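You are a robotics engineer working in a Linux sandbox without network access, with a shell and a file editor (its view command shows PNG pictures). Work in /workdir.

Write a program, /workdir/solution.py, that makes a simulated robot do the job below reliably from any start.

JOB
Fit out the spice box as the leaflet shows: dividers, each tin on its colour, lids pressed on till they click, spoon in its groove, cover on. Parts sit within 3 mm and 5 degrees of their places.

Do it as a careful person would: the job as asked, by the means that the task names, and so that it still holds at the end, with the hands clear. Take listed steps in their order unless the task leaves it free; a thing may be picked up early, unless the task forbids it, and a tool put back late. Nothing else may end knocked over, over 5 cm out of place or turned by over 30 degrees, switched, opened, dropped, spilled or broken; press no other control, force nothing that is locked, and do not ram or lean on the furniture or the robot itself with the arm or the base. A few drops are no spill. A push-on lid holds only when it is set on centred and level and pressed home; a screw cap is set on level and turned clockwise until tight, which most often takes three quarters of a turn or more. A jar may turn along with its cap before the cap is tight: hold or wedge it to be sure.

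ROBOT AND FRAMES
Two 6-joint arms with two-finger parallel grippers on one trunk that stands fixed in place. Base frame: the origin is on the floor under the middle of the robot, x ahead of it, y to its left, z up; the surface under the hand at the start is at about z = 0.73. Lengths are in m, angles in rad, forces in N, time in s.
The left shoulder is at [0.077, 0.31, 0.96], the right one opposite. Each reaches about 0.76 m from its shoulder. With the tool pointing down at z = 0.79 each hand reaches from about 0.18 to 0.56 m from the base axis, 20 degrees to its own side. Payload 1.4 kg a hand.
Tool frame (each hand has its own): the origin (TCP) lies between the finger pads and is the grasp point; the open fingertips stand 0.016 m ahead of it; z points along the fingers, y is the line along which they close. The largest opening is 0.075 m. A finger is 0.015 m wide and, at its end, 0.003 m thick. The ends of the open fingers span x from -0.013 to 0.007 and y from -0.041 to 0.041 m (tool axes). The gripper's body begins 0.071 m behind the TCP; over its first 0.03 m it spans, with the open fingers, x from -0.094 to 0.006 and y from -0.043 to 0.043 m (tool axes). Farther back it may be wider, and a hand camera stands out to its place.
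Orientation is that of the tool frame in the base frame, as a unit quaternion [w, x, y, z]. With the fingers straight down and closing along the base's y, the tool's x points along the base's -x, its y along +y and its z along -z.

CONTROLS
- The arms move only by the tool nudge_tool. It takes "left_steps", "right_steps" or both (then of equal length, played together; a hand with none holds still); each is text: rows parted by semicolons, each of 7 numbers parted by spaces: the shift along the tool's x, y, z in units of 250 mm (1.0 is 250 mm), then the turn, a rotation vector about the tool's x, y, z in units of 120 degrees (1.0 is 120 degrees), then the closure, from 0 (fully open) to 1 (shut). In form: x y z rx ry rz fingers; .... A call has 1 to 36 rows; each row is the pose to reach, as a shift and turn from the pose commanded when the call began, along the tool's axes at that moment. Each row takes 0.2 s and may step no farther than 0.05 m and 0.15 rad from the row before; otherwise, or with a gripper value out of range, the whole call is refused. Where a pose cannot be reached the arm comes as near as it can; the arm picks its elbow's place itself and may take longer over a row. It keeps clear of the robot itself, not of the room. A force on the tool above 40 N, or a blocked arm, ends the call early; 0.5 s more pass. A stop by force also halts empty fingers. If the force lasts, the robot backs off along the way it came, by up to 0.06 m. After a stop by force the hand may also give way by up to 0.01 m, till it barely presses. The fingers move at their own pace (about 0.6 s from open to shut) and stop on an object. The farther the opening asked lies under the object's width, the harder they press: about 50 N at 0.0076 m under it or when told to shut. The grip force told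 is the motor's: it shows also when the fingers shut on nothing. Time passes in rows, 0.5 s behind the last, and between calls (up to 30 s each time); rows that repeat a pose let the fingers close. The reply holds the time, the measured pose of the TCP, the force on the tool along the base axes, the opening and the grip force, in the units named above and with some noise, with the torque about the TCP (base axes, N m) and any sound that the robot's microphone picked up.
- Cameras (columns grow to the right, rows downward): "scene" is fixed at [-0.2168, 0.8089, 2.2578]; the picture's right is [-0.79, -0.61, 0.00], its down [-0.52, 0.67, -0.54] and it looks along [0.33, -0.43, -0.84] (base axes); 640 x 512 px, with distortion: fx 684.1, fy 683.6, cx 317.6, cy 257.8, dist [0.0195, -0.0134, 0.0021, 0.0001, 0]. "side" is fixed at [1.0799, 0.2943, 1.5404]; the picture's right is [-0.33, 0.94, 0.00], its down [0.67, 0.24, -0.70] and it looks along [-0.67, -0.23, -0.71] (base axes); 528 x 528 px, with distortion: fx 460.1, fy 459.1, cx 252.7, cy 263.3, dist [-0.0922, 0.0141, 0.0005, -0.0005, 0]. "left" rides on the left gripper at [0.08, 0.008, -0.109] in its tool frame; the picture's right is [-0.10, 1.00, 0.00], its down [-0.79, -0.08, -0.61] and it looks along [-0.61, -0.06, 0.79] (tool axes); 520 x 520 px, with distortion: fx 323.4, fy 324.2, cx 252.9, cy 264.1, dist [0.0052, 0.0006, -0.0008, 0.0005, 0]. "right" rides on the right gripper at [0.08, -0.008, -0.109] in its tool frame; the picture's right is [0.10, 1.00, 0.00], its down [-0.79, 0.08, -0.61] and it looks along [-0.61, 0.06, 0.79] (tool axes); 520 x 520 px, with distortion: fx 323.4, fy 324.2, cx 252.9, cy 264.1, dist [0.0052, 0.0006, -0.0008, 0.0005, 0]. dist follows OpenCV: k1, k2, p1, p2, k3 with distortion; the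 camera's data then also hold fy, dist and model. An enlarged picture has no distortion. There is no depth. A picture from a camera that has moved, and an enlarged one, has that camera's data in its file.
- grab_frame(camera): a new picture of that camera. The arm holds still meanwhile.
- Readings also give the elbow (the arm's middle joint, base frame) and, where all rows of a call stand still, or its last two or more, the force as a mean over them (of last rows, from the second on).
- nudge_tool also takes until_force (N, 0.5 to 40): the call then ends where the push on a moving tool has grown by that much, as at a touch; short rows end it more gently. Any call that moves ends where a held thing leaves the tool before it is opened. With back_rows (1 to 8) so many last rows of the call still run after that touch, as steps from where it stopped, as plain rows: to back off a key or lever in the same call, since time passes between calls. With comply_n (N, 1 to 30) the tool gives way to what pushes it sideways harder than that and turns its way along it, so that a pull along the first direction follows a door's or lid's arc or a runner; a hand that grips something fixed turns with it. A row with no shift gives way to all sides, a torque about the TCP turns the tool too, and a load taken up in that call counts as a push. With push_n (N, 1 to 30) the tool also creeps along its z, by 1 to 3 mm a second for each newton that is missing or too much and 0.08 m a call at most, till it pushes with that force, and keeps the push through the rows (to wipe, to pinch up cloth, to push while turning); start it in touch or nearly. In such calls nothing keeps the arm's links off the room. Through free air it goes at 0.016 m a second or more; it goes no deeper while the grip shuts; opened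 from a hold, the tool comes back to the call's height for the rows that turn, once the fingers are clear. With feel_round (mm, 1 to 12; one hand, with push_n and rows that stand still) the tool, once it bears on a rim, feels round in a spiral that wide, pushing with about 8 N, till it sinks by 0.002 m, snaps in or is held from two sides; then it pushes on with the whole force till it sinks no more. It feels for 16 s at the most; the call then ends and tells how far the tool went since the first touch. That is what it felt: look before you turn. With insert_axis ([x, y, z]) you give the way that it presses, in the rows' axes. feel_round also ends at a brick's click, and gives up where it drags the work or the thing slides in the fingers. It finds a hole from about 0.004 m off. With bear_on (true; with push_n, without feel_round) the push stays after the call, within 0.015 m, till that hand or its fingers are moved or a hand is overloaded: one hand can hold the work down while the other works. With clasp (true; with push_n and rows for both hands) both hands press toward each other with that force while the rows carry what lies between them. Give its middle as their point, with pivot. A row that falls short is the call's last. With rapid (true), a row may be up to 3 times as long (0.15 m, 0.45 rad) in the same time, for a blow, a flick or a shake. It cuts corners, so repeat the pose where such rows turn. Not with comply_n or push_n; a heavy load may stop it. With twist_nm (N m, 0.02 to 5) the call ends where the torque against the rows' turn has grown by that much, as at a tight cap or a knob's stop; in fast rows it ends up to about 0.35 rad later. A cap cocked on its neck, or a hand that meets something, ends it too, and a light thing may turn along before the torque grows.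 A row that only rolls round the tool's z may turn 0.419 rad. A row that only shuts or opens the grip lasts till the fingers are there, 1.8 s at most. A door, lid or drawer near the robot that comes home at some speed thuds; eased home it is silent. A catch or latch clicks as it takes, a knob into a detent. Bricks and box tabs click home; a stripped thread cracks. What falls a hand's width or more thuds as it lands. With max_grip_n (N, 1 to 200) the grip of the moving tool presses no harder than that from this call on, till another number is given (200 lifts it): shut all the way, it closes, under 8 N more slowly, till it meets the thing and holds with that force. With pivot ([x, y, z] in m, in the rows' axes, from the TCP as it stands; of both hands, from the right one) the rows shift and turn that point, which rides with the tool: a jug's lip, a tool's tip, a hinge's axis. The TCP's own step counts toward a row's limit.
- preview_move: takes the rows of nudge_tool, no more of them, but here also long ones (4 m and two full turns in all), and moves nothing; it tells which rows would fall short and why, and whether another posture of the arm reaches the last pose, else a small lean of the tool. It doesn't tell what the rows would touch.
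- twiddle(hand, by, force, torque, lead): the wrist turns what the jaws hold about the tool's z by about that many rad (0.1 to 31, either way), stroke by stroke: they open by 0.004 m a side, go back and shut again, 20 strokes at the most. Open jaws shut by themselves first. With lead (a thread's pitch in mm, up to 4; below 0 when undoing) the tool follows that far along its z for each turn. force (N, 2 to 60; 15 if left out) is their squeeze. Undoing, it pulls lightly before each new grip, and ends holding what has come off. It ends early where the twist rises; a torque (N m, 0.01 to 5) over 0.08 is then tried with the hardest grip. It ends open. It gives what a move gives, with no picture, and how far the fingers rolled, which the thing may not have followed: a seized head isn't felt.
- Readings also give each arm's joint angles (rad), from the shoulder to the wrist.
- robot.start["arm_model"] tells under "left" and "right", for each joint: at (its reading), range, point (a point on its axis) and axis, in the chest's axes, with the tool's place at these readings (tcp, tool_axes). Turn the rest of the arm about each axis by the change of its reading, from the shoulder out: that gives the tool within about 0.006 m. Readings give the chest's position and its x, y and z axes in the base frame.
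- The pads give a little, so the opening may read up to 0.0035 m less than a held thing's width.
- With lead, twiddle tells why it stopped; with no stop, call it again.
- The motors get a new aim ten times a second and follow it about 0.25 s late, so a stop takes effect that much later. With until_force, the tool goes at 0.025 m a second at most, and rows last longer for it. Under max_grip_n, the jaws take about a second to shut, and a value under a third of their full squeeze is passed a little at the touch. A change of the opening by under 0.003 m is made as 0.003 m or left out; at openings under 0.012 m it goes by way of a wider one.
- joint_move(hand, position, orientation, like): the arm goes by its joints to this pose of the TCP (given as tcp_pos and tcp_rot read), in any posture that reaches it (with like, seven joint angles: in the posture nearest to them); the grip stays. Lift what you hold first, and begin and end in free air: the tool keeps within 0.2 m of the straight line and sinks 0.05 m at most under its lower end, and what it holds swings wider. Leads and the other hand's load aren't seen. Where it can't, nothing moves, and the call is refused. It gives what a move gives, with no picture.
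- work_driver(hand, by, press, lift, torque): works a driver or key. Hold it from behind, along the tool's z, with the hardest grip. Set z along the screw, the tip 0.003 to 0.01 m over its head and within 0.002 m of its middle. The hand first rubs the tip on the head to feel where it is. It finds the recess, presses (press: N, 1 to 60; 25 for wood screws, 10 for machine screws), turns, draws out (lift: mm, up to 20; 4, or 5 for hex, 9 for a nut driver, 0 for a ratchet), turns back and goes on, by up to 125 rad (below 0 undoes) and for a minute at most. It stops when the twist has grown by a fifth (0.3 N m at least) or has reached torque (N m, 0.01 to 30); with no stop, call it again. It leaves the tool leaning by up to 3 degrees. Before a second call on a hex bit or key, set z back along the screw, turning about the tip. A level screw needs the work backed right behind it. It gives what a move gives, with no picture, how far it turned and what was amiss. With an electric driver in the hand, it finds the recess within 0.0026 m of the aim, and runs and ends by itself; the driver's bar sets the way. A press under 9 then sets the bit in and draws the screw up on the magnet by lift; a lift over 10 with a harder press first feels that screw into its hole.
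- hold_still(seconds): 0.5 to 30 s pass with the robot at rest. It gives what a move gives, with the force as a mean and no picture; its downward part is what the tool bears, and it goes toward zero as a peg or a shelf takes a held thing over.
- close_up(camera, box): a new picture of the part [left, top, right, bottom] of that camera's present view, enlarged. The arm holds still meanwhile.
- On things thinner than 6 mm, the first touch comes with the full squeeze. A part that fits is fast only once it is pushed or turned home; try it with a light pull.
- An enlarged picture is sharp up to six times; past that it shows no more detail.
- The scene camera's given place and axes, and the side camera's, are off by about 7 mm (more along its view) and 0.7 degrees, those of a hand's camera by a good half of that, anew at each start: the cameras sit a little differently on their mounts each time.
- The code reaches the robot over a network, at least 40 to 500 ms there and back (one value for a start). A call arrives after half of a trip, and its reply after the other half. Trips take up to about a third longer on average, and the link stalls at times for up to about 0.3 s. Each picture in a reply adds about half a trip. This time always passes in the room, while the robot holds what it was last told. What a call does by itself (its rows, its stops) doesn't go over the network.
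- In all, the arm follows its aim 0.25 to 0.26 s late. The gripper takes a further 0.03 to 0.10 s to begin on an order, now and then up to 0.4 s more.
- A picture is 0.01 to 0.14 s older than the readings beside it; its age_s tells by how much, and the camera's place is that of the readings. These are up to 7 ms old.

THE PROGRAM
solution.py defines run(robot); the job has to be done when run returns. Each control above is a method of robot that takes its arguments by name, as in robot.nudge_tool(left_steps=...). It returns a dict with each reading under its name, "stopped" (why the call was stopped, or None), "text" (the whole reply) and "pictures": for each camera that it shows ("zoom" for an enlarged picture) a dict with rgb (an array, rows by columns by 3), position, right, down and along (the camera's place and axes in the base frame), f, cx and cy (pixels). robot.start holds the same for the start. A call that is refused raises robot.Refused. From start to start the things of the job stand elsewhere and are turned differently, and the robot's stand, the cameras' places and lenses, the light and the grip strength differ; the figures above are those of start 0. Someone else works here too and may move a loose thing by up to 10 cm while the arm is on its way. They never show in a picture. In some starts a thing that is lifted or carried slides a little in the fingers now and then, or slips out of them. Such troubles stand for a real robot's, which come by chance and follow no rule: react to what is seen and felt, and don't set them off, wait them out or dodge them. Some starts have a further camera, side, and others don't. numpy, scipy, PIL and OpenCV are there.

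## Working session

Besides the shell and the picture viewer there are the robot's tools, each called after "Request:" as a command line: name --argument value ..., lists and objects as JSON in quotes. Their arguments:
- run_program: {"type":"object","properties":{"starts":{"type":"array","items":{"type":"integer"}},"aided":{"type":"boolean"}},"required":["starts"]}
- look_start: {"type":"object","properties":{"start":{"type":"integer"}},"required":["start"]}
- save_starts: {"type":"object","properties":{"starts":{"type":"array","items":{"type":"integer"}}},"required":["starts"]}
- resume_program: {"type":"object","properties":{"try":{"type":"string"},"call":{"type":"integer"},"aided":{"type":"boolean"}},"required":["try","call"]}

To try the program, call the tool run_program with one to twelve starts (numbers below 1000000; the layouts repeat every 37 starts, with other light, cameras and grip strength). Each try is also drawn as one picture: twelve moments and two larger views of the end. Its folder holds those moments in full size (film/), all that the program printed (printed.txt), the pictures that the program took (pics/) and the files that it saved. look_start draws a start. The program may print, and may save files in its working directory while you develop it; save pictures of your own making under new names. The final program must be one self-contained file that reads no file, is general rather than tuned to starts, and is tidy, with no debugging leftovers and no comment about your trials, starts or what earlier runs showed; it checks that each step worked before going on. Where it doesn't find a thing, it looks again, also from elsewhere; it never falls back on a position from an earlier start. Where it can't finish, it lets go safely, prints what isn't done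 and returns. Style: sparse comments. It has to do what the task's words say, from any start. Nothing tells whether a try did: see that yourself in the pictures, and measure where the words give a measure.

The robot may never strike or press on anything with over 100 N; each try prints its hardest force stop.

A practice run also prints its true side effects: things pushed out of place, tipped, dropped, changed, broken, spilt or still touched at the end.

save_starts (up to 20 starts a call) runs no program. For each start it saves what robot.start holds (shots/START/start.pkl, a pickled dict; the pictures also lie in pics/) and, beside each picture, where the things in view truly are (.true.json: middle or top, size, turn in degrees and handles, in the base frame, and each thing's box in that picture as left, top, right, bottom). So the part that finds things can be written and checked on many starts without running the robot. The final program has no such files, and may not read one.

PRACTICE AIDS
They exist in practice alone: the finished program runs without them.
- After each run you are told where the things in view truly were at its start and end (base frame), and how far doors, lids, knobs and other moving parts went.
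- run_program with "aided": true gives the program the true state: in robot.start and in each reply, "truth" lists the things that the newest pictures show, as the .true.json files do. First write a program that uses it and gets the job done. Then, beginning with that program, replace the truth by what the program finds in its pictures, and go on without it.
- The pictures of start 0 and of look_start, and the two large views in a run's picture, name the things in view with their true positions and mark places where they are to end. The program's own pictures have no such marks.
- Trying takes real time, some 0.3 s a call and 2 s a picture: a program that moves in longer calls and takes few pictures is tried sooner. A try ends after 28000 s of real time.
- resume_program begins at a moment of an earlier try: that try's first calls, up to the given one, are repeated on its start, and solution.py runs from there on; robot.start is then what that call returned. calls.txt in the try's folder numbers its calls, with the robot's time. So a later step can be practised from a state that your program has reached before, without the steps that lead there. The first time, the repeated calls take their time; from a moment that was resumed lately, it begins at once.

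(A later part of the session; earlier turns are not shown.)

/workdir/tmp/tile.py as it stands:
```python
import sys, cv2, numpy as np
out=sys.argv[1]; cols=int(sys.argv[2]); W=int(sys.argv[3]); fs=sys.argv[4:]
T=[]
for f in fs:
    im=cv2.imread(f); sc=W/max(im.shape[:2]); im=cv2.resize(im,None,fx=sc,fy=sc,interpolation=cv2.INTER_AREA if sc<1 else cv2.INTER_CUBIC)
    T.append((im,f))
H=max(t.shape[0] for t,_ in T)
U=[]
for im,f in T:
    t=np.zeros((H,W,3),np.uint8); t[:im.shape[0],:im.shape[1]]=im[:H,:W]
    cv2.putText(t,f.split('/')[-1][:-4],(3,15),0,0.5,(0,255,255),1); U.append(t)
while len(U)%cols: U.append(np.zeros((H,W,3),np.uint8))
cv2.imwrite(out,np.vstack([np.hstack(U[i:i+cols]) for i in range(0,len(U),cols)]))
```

View /workdir/tmp/a.png

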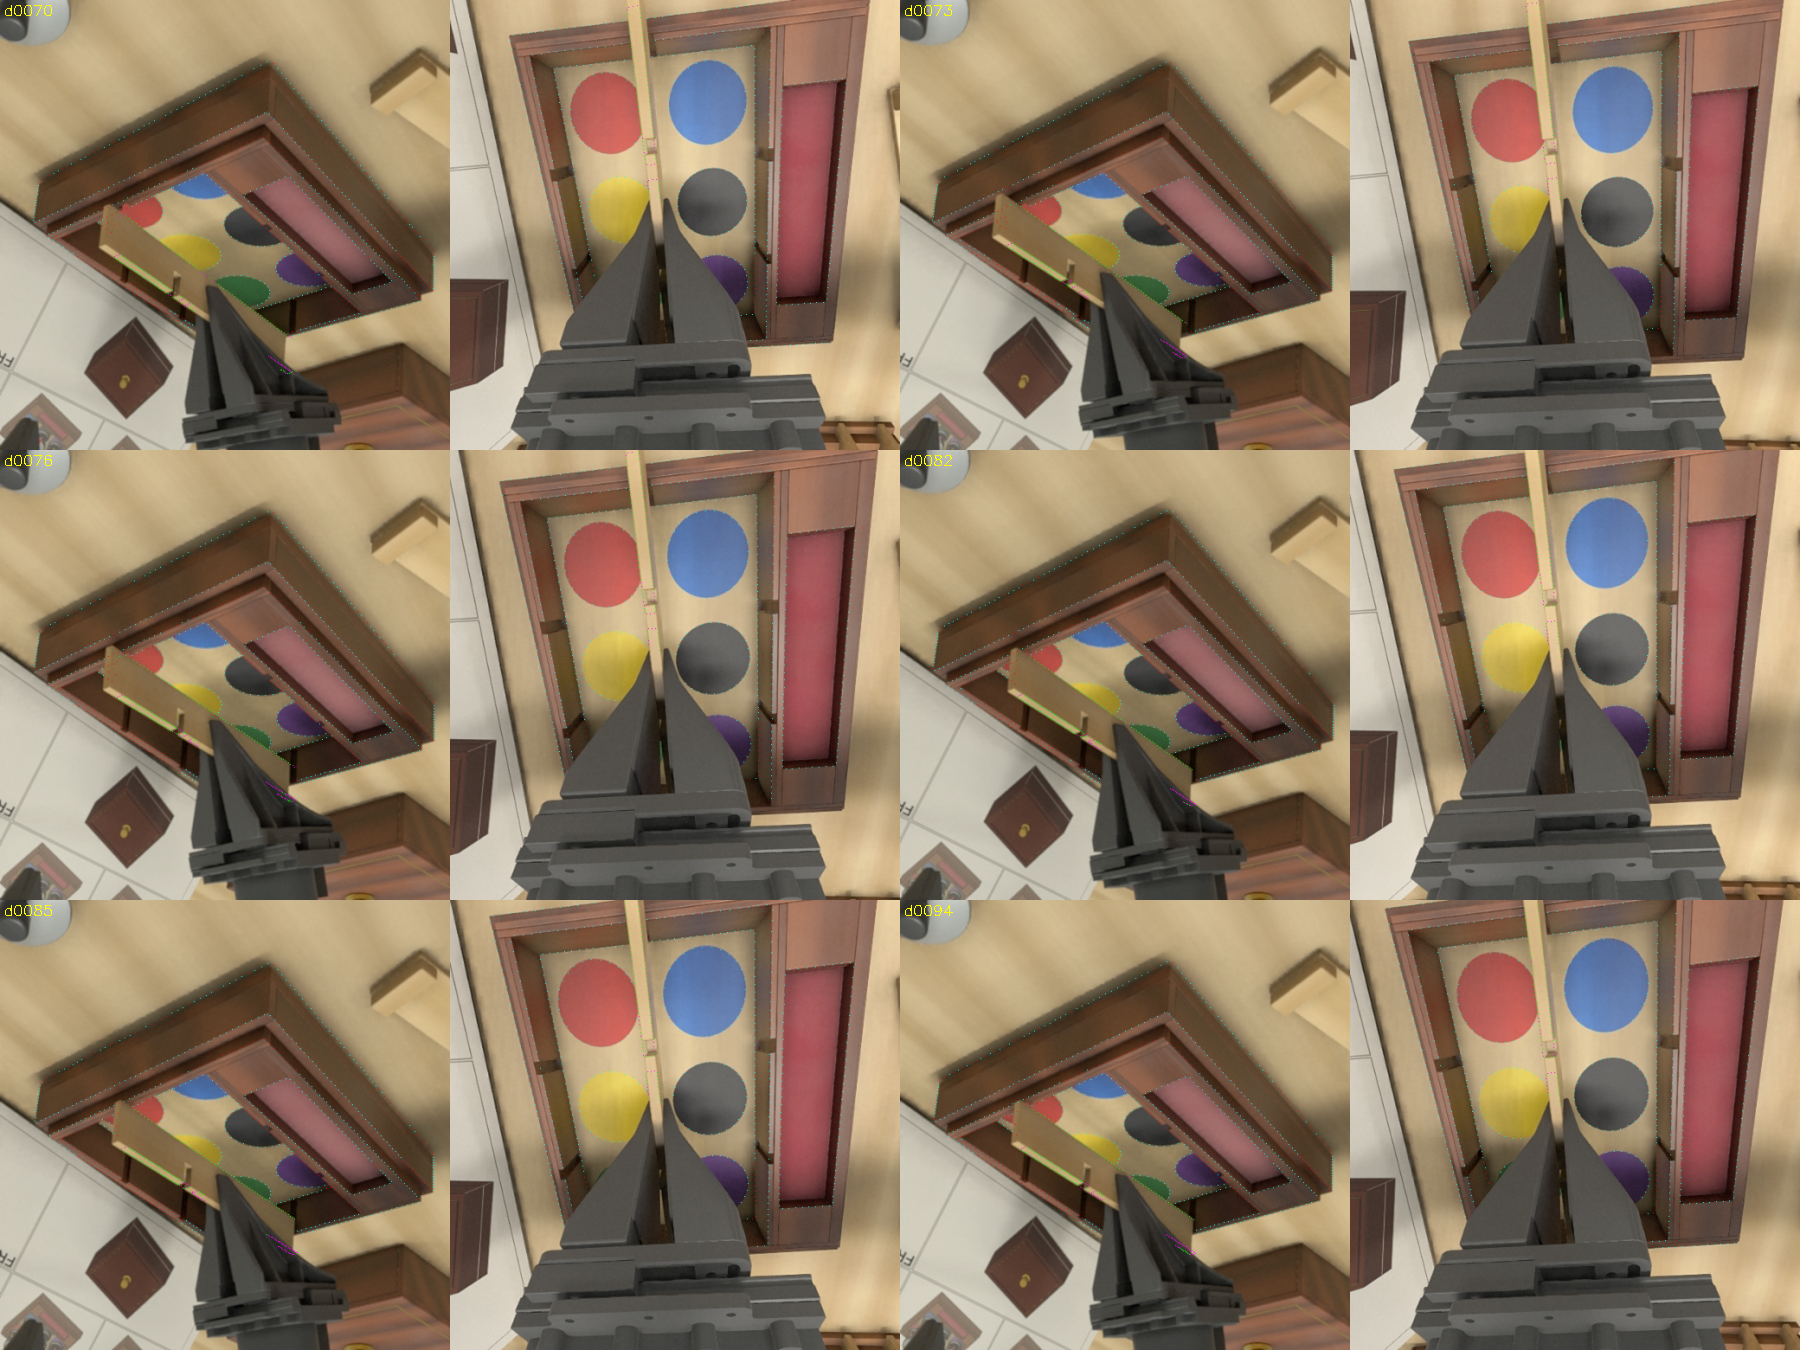

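```bash
cd /workdir && cat src/fit.py && ./py -c "
import cv2,numpy as np
ims=[]
for n in (70,85):
    im=cv2.imread('runs/041_start8/d%04d.png'%n)
    ims.append(np.hstack([cv2.resize(im[200:440,90:370],None,fx=3.2,fy=3.2,interpolation=cv2.INTER_NEAREST),cv2.resize(im[0:240,680:840],None,fx=3.2,fy=3.2,interpolation=cv2.INTER_NEAREST)]))
cv2.imwrite('tmp/a.png',np.vstack(ims))"
```

```text
from core import *  #dev

ANY, SKIP = np.zeros(3), np.full(3, np.nan)
LIGHTER = unit([1, 1, 1])
WARMER = unit([0.55, 0.2, -0.75])


class Shape:
    """A thing's edges and solids in its own frame.

    An edge has a face on its left and one on its right, and an expected change of log colour:
    `rim` from the thing to what lies behind it, `crease` from the left face to the right one.
    """

    def __init__(self):
        self.rows = np.zeros((0, 7, 3))
        self.walls, self.blocks, self.drums = [], [], []
        self.trust = 1.0

    def add(self, *columns):
        self.rows = np.concatenate([self.rows, np.stack(np.broadcast_arrays(*columns, self.trust), 1)])

    def line(self, a, b, left=UP, right=UP, rim=SKIP, crease=SKIP, step=0.004):
        a, b = np.asarray(a, float), np.asarray(b, float)
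        n = max(2, round(np.linalg.norm(b - a) / step))
        self.add(a + np.outer((np.arange(n) + 0.5) / n, b - a), unit(b - a), left, right, rim, crease)

    def outline(self, corners, z, rim=SKIP, crease=SKIP, face="top", step=0.004):
        """A level polygon, anticlockwise: a solid's top or foot, a hole's mouth, or paint."""
        for a, b in zip(corners, np.roll(corners, -1, 0)):
            a, b = np.r_[a, z], np.r_[b, z]
            self.line(a, b, *self.faces(face, unit(np.cross(b - a, UP))), rim, crease, step)

    def corners(self, corners, z0, z1, rim):
        """The upright edges of a prism, where they stand against what lies behind it."""
        sides = unit(np.cross(np.insert(np.roll(corners, -1, 0) - corners, 2, 0, 1), UP))
        for at, before, after in zip(corners, np.roll(sides, 1, 0), sides):
            self.line(np.r_[at, z0], np.r_[at, z1], before, after, rim, step=0.002)

    def ring(self, r, z, rim=SKIP, crease=SKIP, face="top", at=(0, 0), n=48):
        a = np.linspace(0, 2 * np.pi, n, endpoint=False)
        out = np.column_stack([np.cos(a), np.sin(a), 0 * a])
        self.add(np.r_[at, z] + r * out, np.cross(UP, out), *self.faces(face, out), rim, crease)

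    @staticmethod
    def faces(face, out):
        slope = 0.8 * out + 0.6 * UP
        return {"top": (UP, out), "foot": (out, -UP), "mouth": (-out, UP), "paint": (UP, UP), "band": (out, out),
                "above slope": (UP, slope), "below slope": (slope, out)}[face]

    def block(self, low, high):
        self.blocks.append((low, high))

    def edges(self, eye):
        """Points, tangents, expected contrasts and weights of the edges that face the eye."""
        P, D, left, right, rim, crease, trust = self.rows.transpose(1, 0, 2)
        look = unit(eye - P)
        a, b = np.sum(left * look, 1, keepdims=True), np.sum(right * look, 1, keepdims=True)
        want = np.where((a > 0) & (b > 0), crease, np.where(a > 0, rim, -rim))
        ok = (np.maximum(a, b)[:, 0] > 0.12) & ~np.isnan(want[:, 0])
        parts = [(P[ok], D[ok], want[ok], trust[ok, 0])]
        for r, z0, z1, rim in self.walls:
            far = np.hypot(*eye[:2])
            for side in (1, -1) if far > 1.5 * r else ():
                a = np.arctan2(eye[1], eye[0]) + side * np.arccos(r / far)
                P = np.array([[r * np.cos(a), r * np.sin(a), z] for z in np.arange(z0, z1, 0.0015)])
                parts.append((P, np.tile(side * UP, (len(P), 1)), np.tile(rim, (len(P), 1)), np.ones(len(P))))
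        return [np.concatenate(c) for c in zip(*parts)]

    def hides(self, eye, P, grow=0.0):
        """Which of the points P lie behind one of the solids."""
        d = P - eye
        d = np.where(np.abs(d) < 1e-9, 1e-9, d)
        end = 1 - 0.0003 / np.linalg.norm(d, axis=1)
        hidden = np.zeros(len(P), bool)
        for low, high in self.blocks:
            t0, t1 = (np.subtract(low, grow) - eye) / d, (np.add(high, grow) - eye) / d
            hidden |= np.maximum(np.minimum(t0, t1).max(1), 0) < np.minimum(np.maximum(t0, t1).min(1), end)
        for r, z0, z1 in self.drums:
            a, b = np.sum(d[:, :2] ** 2, 1), d[:, :2] @ eye[:2]
            root = np.sqrt(np.maximum(b * b - a * (eye[:2] @ eye[:2] - (r + grow) ** 2), 0))
            t0, t1 = (z0 - grow - eye[2]) / d[:, 2], (z1 + grow - eye[2]) / d[:, 2]
            enter = np.maximum((-b - root) / a, np.minimum(t0, t1))
            hidden |= np.maximum(enter, 0) < np.minimum(np.minimum((-b + root) / a, np.maximum(t0, t1)), end)
        return hidden

    def distance(self, P):
        """How far each of the points P lies outside the solids."""
        gaps = [np.maximum(low - P, P - high) for low, high in self.blocks]
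        gaps += [np.column_stack([np.hypot(P[:, 0], P[:, 1]) - r, np.maximum(z0 - P[:, 2], P[:, 2] - z1)])
                 for r, z0, z1 in self.drums]
        return np.min([np.linalg.norm(np.maximum(g, 0), axis=1) + np.minimum(g.max(1), 0) for g in gaps], 0)


class Group:
    """Shapes that keep their poses to each other."""

    def __init__(self, parts):
        self.parts = parts

    def edges(self, eye):
        found = []
        for shape, T in self.parts:
            P, D, want, trust = shape.edges(apply(inv(T), eye))
            found.append((apply(T, P), D @ T[:3, :3].T, want, trust))
        return [np.concatenate(c) for c in zip(*found)]

    def hides(self, eye, P, grow=0.0):
        return np.any([shape.hides(apply(inv(T), eye), apply(inv(T), P), grow) for shape, T in self.parts], 0)


class Trace:
    """A shape's visible edges in one view, with the picture's contrast across each of them."""

    def __init__(self, view, shape, T, others, reach):
        self.view = view
        eye = apply(inv(T), view.T[:3, 3])
        P, D, want, trust = shape.edges(eye)
        W = apply(T, P)
        ok = (apply(inv(view.T), W)[:, 2] > 0.02) & view.clear(view.project(W)) & ~shape.hides(eye, P, -0.0001)
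        for other, pose in others:
            ok[ok] = ~other.hides(apply(inv(pose), view.T[:3, 3]), apply(inv(pose), W[ok]), 0.001)
        along = view.project(apply(T, P + 1e-4 * D)) - view.project(W)
        scale = view.f[0] / np.linalg.norm(P - eye, axis=1)
        ok &= np.linalg.norm(along, axis=1) > 2e-5 * scale
        self.P, self.trust, self.scale, want, along = P[ok], trust[ok], scale[ok], want[ok], unit(along[ok])
        self.uv, self.normal = view.project(W[ok]), np.column_stack([-along[:, 1], along[:, 0]])
        if not ok.any():
            return
        self.span = int(np.clip(reach * np.median(self.scale), 3, 70))
        self.steps = np.arange(-self.span, self.span + 1.0)
        at = self.uv[:, None] + self.normal[:, None] * np.arange(-self.span - 2, self.span + 3)[:, None]
        strip = sum(view.sample(at + k * along[:, None]) for k in (-1.5, -0.5, 0.5, 1.5)) / 4
        self.slope = strip[:, 2:] - strip[:, :-2]
        logs = np.log(strip + 12)
        change = logs[:, 3:-1] - logs[:, 1:-3]
        score = np.where(want.any(1)[:, None], np.einsum("nsc,nc->ns", change, want), np.linalg.norm(change, axis=2))
        self.score = np.maximum(score, 0) * view.clear(at[:, 2:-2])

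    def jacobian(self, T):
        """How each edge moves across itself, in pixels, with a twist of the thing."""
        C = inv(self.view.T) @ T
        X, n = apply(C, self.P), self.normal * self.view.f
        g = np.column_stack([n, -np.sum(n * X[:, :2], 1) / X[:, 2]]) / X[:, 2:] @ C[:3, :3]
        return np.hstack([g, np.cross(self.P, g)])

    def match(self, faint):
        s, i = self.score, np.arange(len(self.P))
        peak = (s >= np.roll(s, 1, 1)) & (s >= np.roll(s, -1, 1)) & (s > faint)
        best = np.argmax(peak * s ** 0.5 * np.exp(-1.5 * (self.steps / self.span) ** 2), 1)
        self.found = peak[i, best] & (np.abs(self.steps[best]) < self.span)
        line = np.einsum("nsc,nc->ns", self.slope, unit(self.slope[i, best + 1]))
        a, b, c = line[i, best], line[i, best + 1], line[i, best + 2]
        fine = np.clip(0.5 * (c - a) / np.maximum(2 * b - a - c, 1e-3), -0.8, 0.8)
        self.seen = self.uv + self.normal * (self.steps[best] + fine)[:, None]
        self.weight = self.found * self.trust * np.minimum(s[i, best] / (3 * faint), 1)

    def miss(self, T):
        return np.sum((self.seen - self.view.project(apply(T, self.P))) * self.normal, 1)


class Fit:
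    """The pose T that lays a shape's edges on those in the views, near a guess.

    The guess's spread `sigma` and the range to `search` are twists of the frame `about`, given in the shape's.
    """

    def __init__(self, views, shape, guess, sigma, others=(), search=None, reach=(0.003, 0.0015, 0.001), faint=0.05,
                 about=np.eye(4)):
        R = about[:3, :3]
        self.basis = np.block([[R, np.cross(about[:3, 3], R.T).T], [0 * R, R]])
        self.T, self.support, self.count, self.info = guess, 0.0, 0, np.zeros((6, 6))
        self.look = lambda r: [t for t in (Trace(v, shape, self.T, others, r) for v in views) if len(t.P)]
        if search is not None:
            self.search(np.asarray(search, float))
        prior = np.linalg.inv(self.basis * np.square(sigma) @ self.basis.T)
        for r in reach:
            self.traces = self.look(r)
            if not self.traces:
                self.support = self.count = 0
                return
            for t in self.traces:
                t.match(faint)
            weight = np.concatenate([t.weight for t in self.traces])
            span = np.concatenate([np.full(len(t.P), t.span) for t in self.traces])
            J = np.vstack([t.jacobian(self.T) for t in self.traces])
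            for soft in (0.4, 0.3, 0.2, 0.15, 0.15):
                miss = np.concatenate([t.miss(self.T) for t in self.traces])
                w = weight / (1 + (miss / (soft * span)) ** 2) ** 2
                self.info = (J.T * w) @ J
                pull = (J.T * w) @ miss - prior @ untwist(inv(guess) @ self.T)
                self.T = self.T @ twist(np.linalg.solve(self.info + prior, pull))
        self.good = (weight > 0) & (np.abs(miss) < np.maximum(0.3 * span, 0.9))
        self.support, self.count = self.good.mean(), int(self.good.sum())
        self.spread = np.sqrt(np.diag(np.linalg.inv(self.info + prior)))

    def search(self, half):
        """Move to the best pose on a grid of this half width in each of the six freedoms."""
        traces = self.look(0.001)
        if not traces:
            return
        lever = np.r_[1, 1, 1, np.full(3, max(np.linalg.norm(t.P, axis=1).max() for t in traces))]
        used = np.count_nonzero(half)
        cell = max((np.prod(2 * (half * lever)[half > 0]) / 6000) ** (1 / used), 0.0005)
        axes = [np.linspace(-h, h, 1 + 2 * int(np.ceil(h * k / cell))) for h, k in zip(half, lever)]
        grid = np.stack(np.meshgrid(*axes), -1).reshape(-1, 6).astype(np.float32)
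        total = np.zeros(len(grid))
        for t in self.look(np.linalg.norm(half * lever) + 0.001):
            score = (t.score / (t.score + 0.2)).astype(np.float32)
            wide = int(cell * np.median(t.scale) / 2)
            score = cv2.dilate(score, np.ones((1, 2 * wide + 1), np.uint8))
            score = np.pad(score, ((0, 0), (1, 1)))
            J = (t.jacobian(self.T) @ self.basis).astype(np.float32)
            for i in range(len(J)):
                total += score[i, np.clip(grid @ J[i] + t.span + 1.5, 0, 2 * t.span + 2).astype(int)]
        best = np.argmax(total * (1 - 0.03 * np.sum((grid / np.maximum(half, 1e-9)) ** 2, 1)))
        self.T = self.T @ twist(self.basis @ grid[best])
```

View /workdir/tmp/a.png

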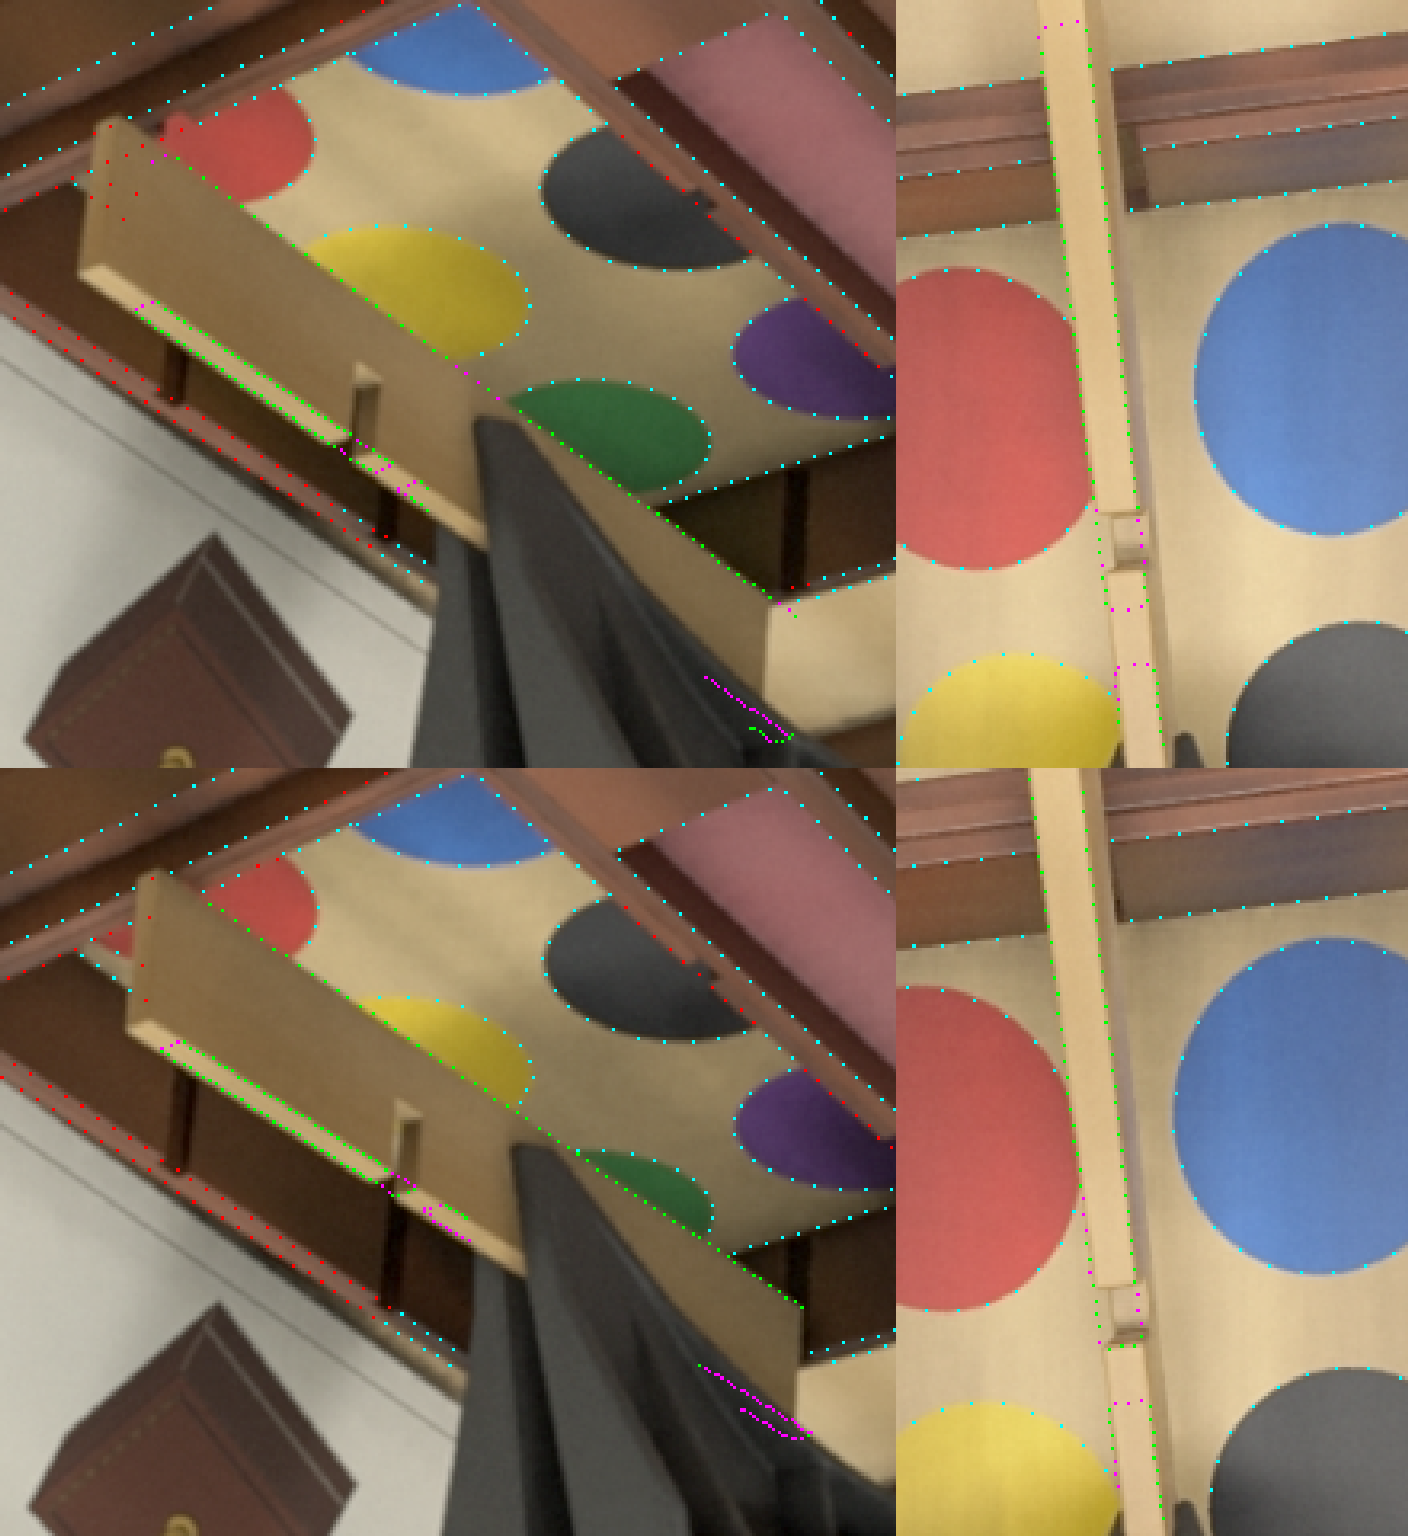

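```bash
cd /workdir && ./py tmp/tile.py tmp/a.png 2 900 runs/041_start8/d00{59,61}.png runs/041_start18/d00{57,59}.png; grep -h -A2 " rack" runs/041_start*/notes.txt | grep -v '^--' | paste - - - | cut -c1-170
```

```text
 rack 0.83/597 0.4 3.6 0.2 0.1 0.1 0.0	 seen 0.87/211 -0.6 0.1 -0.1 -0.0 0.0 -0.1 c 43	 seen 0.62/144 -0.3 0.2 -0.3 -0.0 -0.0 0.0 c 45
 rack 0.83/406 -1.7 0.5 -0.3 -0.1 0.1 0.4	 seen 0.91/151 -0.4 0.1 -0.1 -0.0 -0.0 -0.1 c 70	 seen 0.78/130 -0.1 0.7 -0.2 -0.0 -0.0 0.0 c 72
 rack 0.71/245 0.9 1.1 1.0 -0.1 -0.0 0.1	 seen 0.87/144 0.3 0.0 -0.1 0.0 0.0 -0.0 c 96	 seen 0.80/133 0.4 1.4 -0.3 -0.0 0.0 -0.0 c 98
 rack 0.86/632 0.6 0.7 0.7 -0.0 0.1 -0.2	 seen 0.92/224 -0.8 0.1 -0.3 -0.0 -0.0 -0.1 c 43	 seen 0.75/182 -0.3 0.7 -0.1 -0.0 0.0 0.1 c 45
 rack 0.82/397 -1.2 0.6 0.5 -0.1 0.1 0.2	 seen 0.90/150 -0.8 0.0 -0.1 -0.0 0.0 -0.0 c 73	 seen 0.78/129 -0.1 0.3 -0.2 -0.0 0.0 -0.0 c 75
 rack 0.70/247 -0.5 0.4 1.4 -0.1 0.0 -0.2	 seen 0.92/152 0.7 0.0 -0.0 -0.0 0.0 0.0 c 102	 seen 0.77/128 1.2 0.9 -0.2 -0.0 -0.0 0.1 c 104
 rack 0.76/568 -0.7 0.6 0.3 0.3 0.0 0.2	 seen 0.75/181 -0.6 0.1 -0.1 -0.0 -0.0 -0.1 c 57	 seen 0.67/164 0.6 0.3 -0.3 -0.0 0.0 -0.0 c 59
 rack 0.83/578 -0.1 2.5 0.4 0.0 0.1 0.1	 seen 0.82/198 -0.5 0.0 -0.1 -0.0 -0.0 -0.0 c 43	 seen 0.63/153 -1.1 1.0 -0.1 -0.0 0.0 0.0 c 45
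 rack 0.75/375 -1.9 -0.7 0.2 -0.1 0.1 0.2	 seen 0.86/142 -0.3 0.0 -0.0 -0.0 0.0 -0.1 c 76	 seen 0.77/128 -0.7 1.0 -0.2 -0.0 -0.0 0.1 c 78
 rack 0.75/255 -0.6 -0.6 1.1 -0.1 0.0 0.1	 seen 0.92/152 0.0 0.0 0.0 -0.0 0.0 -0.0 c 106	 seen 0.93/155 -0.1 1.5 0.0 -0.0 -0.0 -0.1 c 108
 rack 0.79/539 -0.5 3.6 0.7 -0.0 0.0 -0.1	 seen 0.70/169 -0.5 0.1 -0.2 -0.0 -0.0 -0.0 c 43	 seen 0.58/122 -1.4 0.1 0.1 -0.0 -0.0 0.1 c 45
 rack 0.80/420 -1.5 -0.1 -0.1 -0.0 -0.1 0.4	 seen 0.83/138 -0.6 0.1 0.1 0.0 -0.0 -0.1 c 70	 seen 0.76/128 0.8 1.4 -0.0 -0.0 0.0 -0.0 c 72
 rack 0.60/208 0.7 1.3 -1.0 0.0 -0.1 -0.1	 seen 0.67/111 -0.5 0.0 0.1 0.0 0.0 -0.1 c 98	 seen 0.71/119 -0.2 0.7 0.1 -0.0 -0.0 0.2 c 100
 rack 0.82/522 -0.1 2.9 -0.1 0.1 0.1 -0.1	 seen 0.84/194 0.6 0.0 0.0 -0.0 0.0 -0.0 c 43	 seen 0.71/156 0.3 1.1 0.0 -0.0 -0.0 0.2 c 45
 rack 0.78/389 1.1 1.4 1.0 0.1 0.0 -0.1	 seen 0.83/138 0.3 -0.0 -0.1 0.0 0.0 0.0 c 74	 seen 0.81/134 0.1 1.1 -0.3 -0.0 0.0 0.1 c 76
 rack 0.77/262 -0.5 1.2 0.3 -0.0 -0.0 0.1	 seen 0.89/147 0.5 -0.0 -0.1 0.0 0.0 0.0 c 114	 seen 0.83/137 0.7 2.1 -0.4 -0.0 0.0 -0.0 c 116
 rack 0.80/586 0.1 1.4 -0.1 0.1 0.0 0.2	 seen 0.83/201 -0.6 0.1 -0.2 -0.0 -0.0 -0.0 c 43	 seen 0.62/151 0.1 0.5 -0.0 -0.0 0.0 -0.1 c 45
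 rack 0.76/374 0.5 1.8 1.1 0.0 0.0 0.3	 seen 0.90/145 0.0 0.0 -0.1 -0.0 0.0 -0.1 c 73	 seen 0.76/126 -0.0 0.1 -0.2 -0.0 0.0 0.2 c 75
 rack 0.70/234 -2.1 0.6 -1.6 0.0 -0.1 -0.0	 seen 0.85/132 -0.7 0.0 0.1 0.0 0.0 -0.1 c 112	 seen 0.82/136 -0.2 0.9 0.1 -0.0 0.0 -0.1 c 114
 rack 0.75/551 3.3 -0.2 -1.0 0.1 0.0 0.1	 seen 0.76/183 -0.4 0.0 -0.1 -0.0 0.0 -0.0 c 59	 seen 0.67/138 -0.3 0.6 -0.1 -0.0 0.0 0.1 c 61
```

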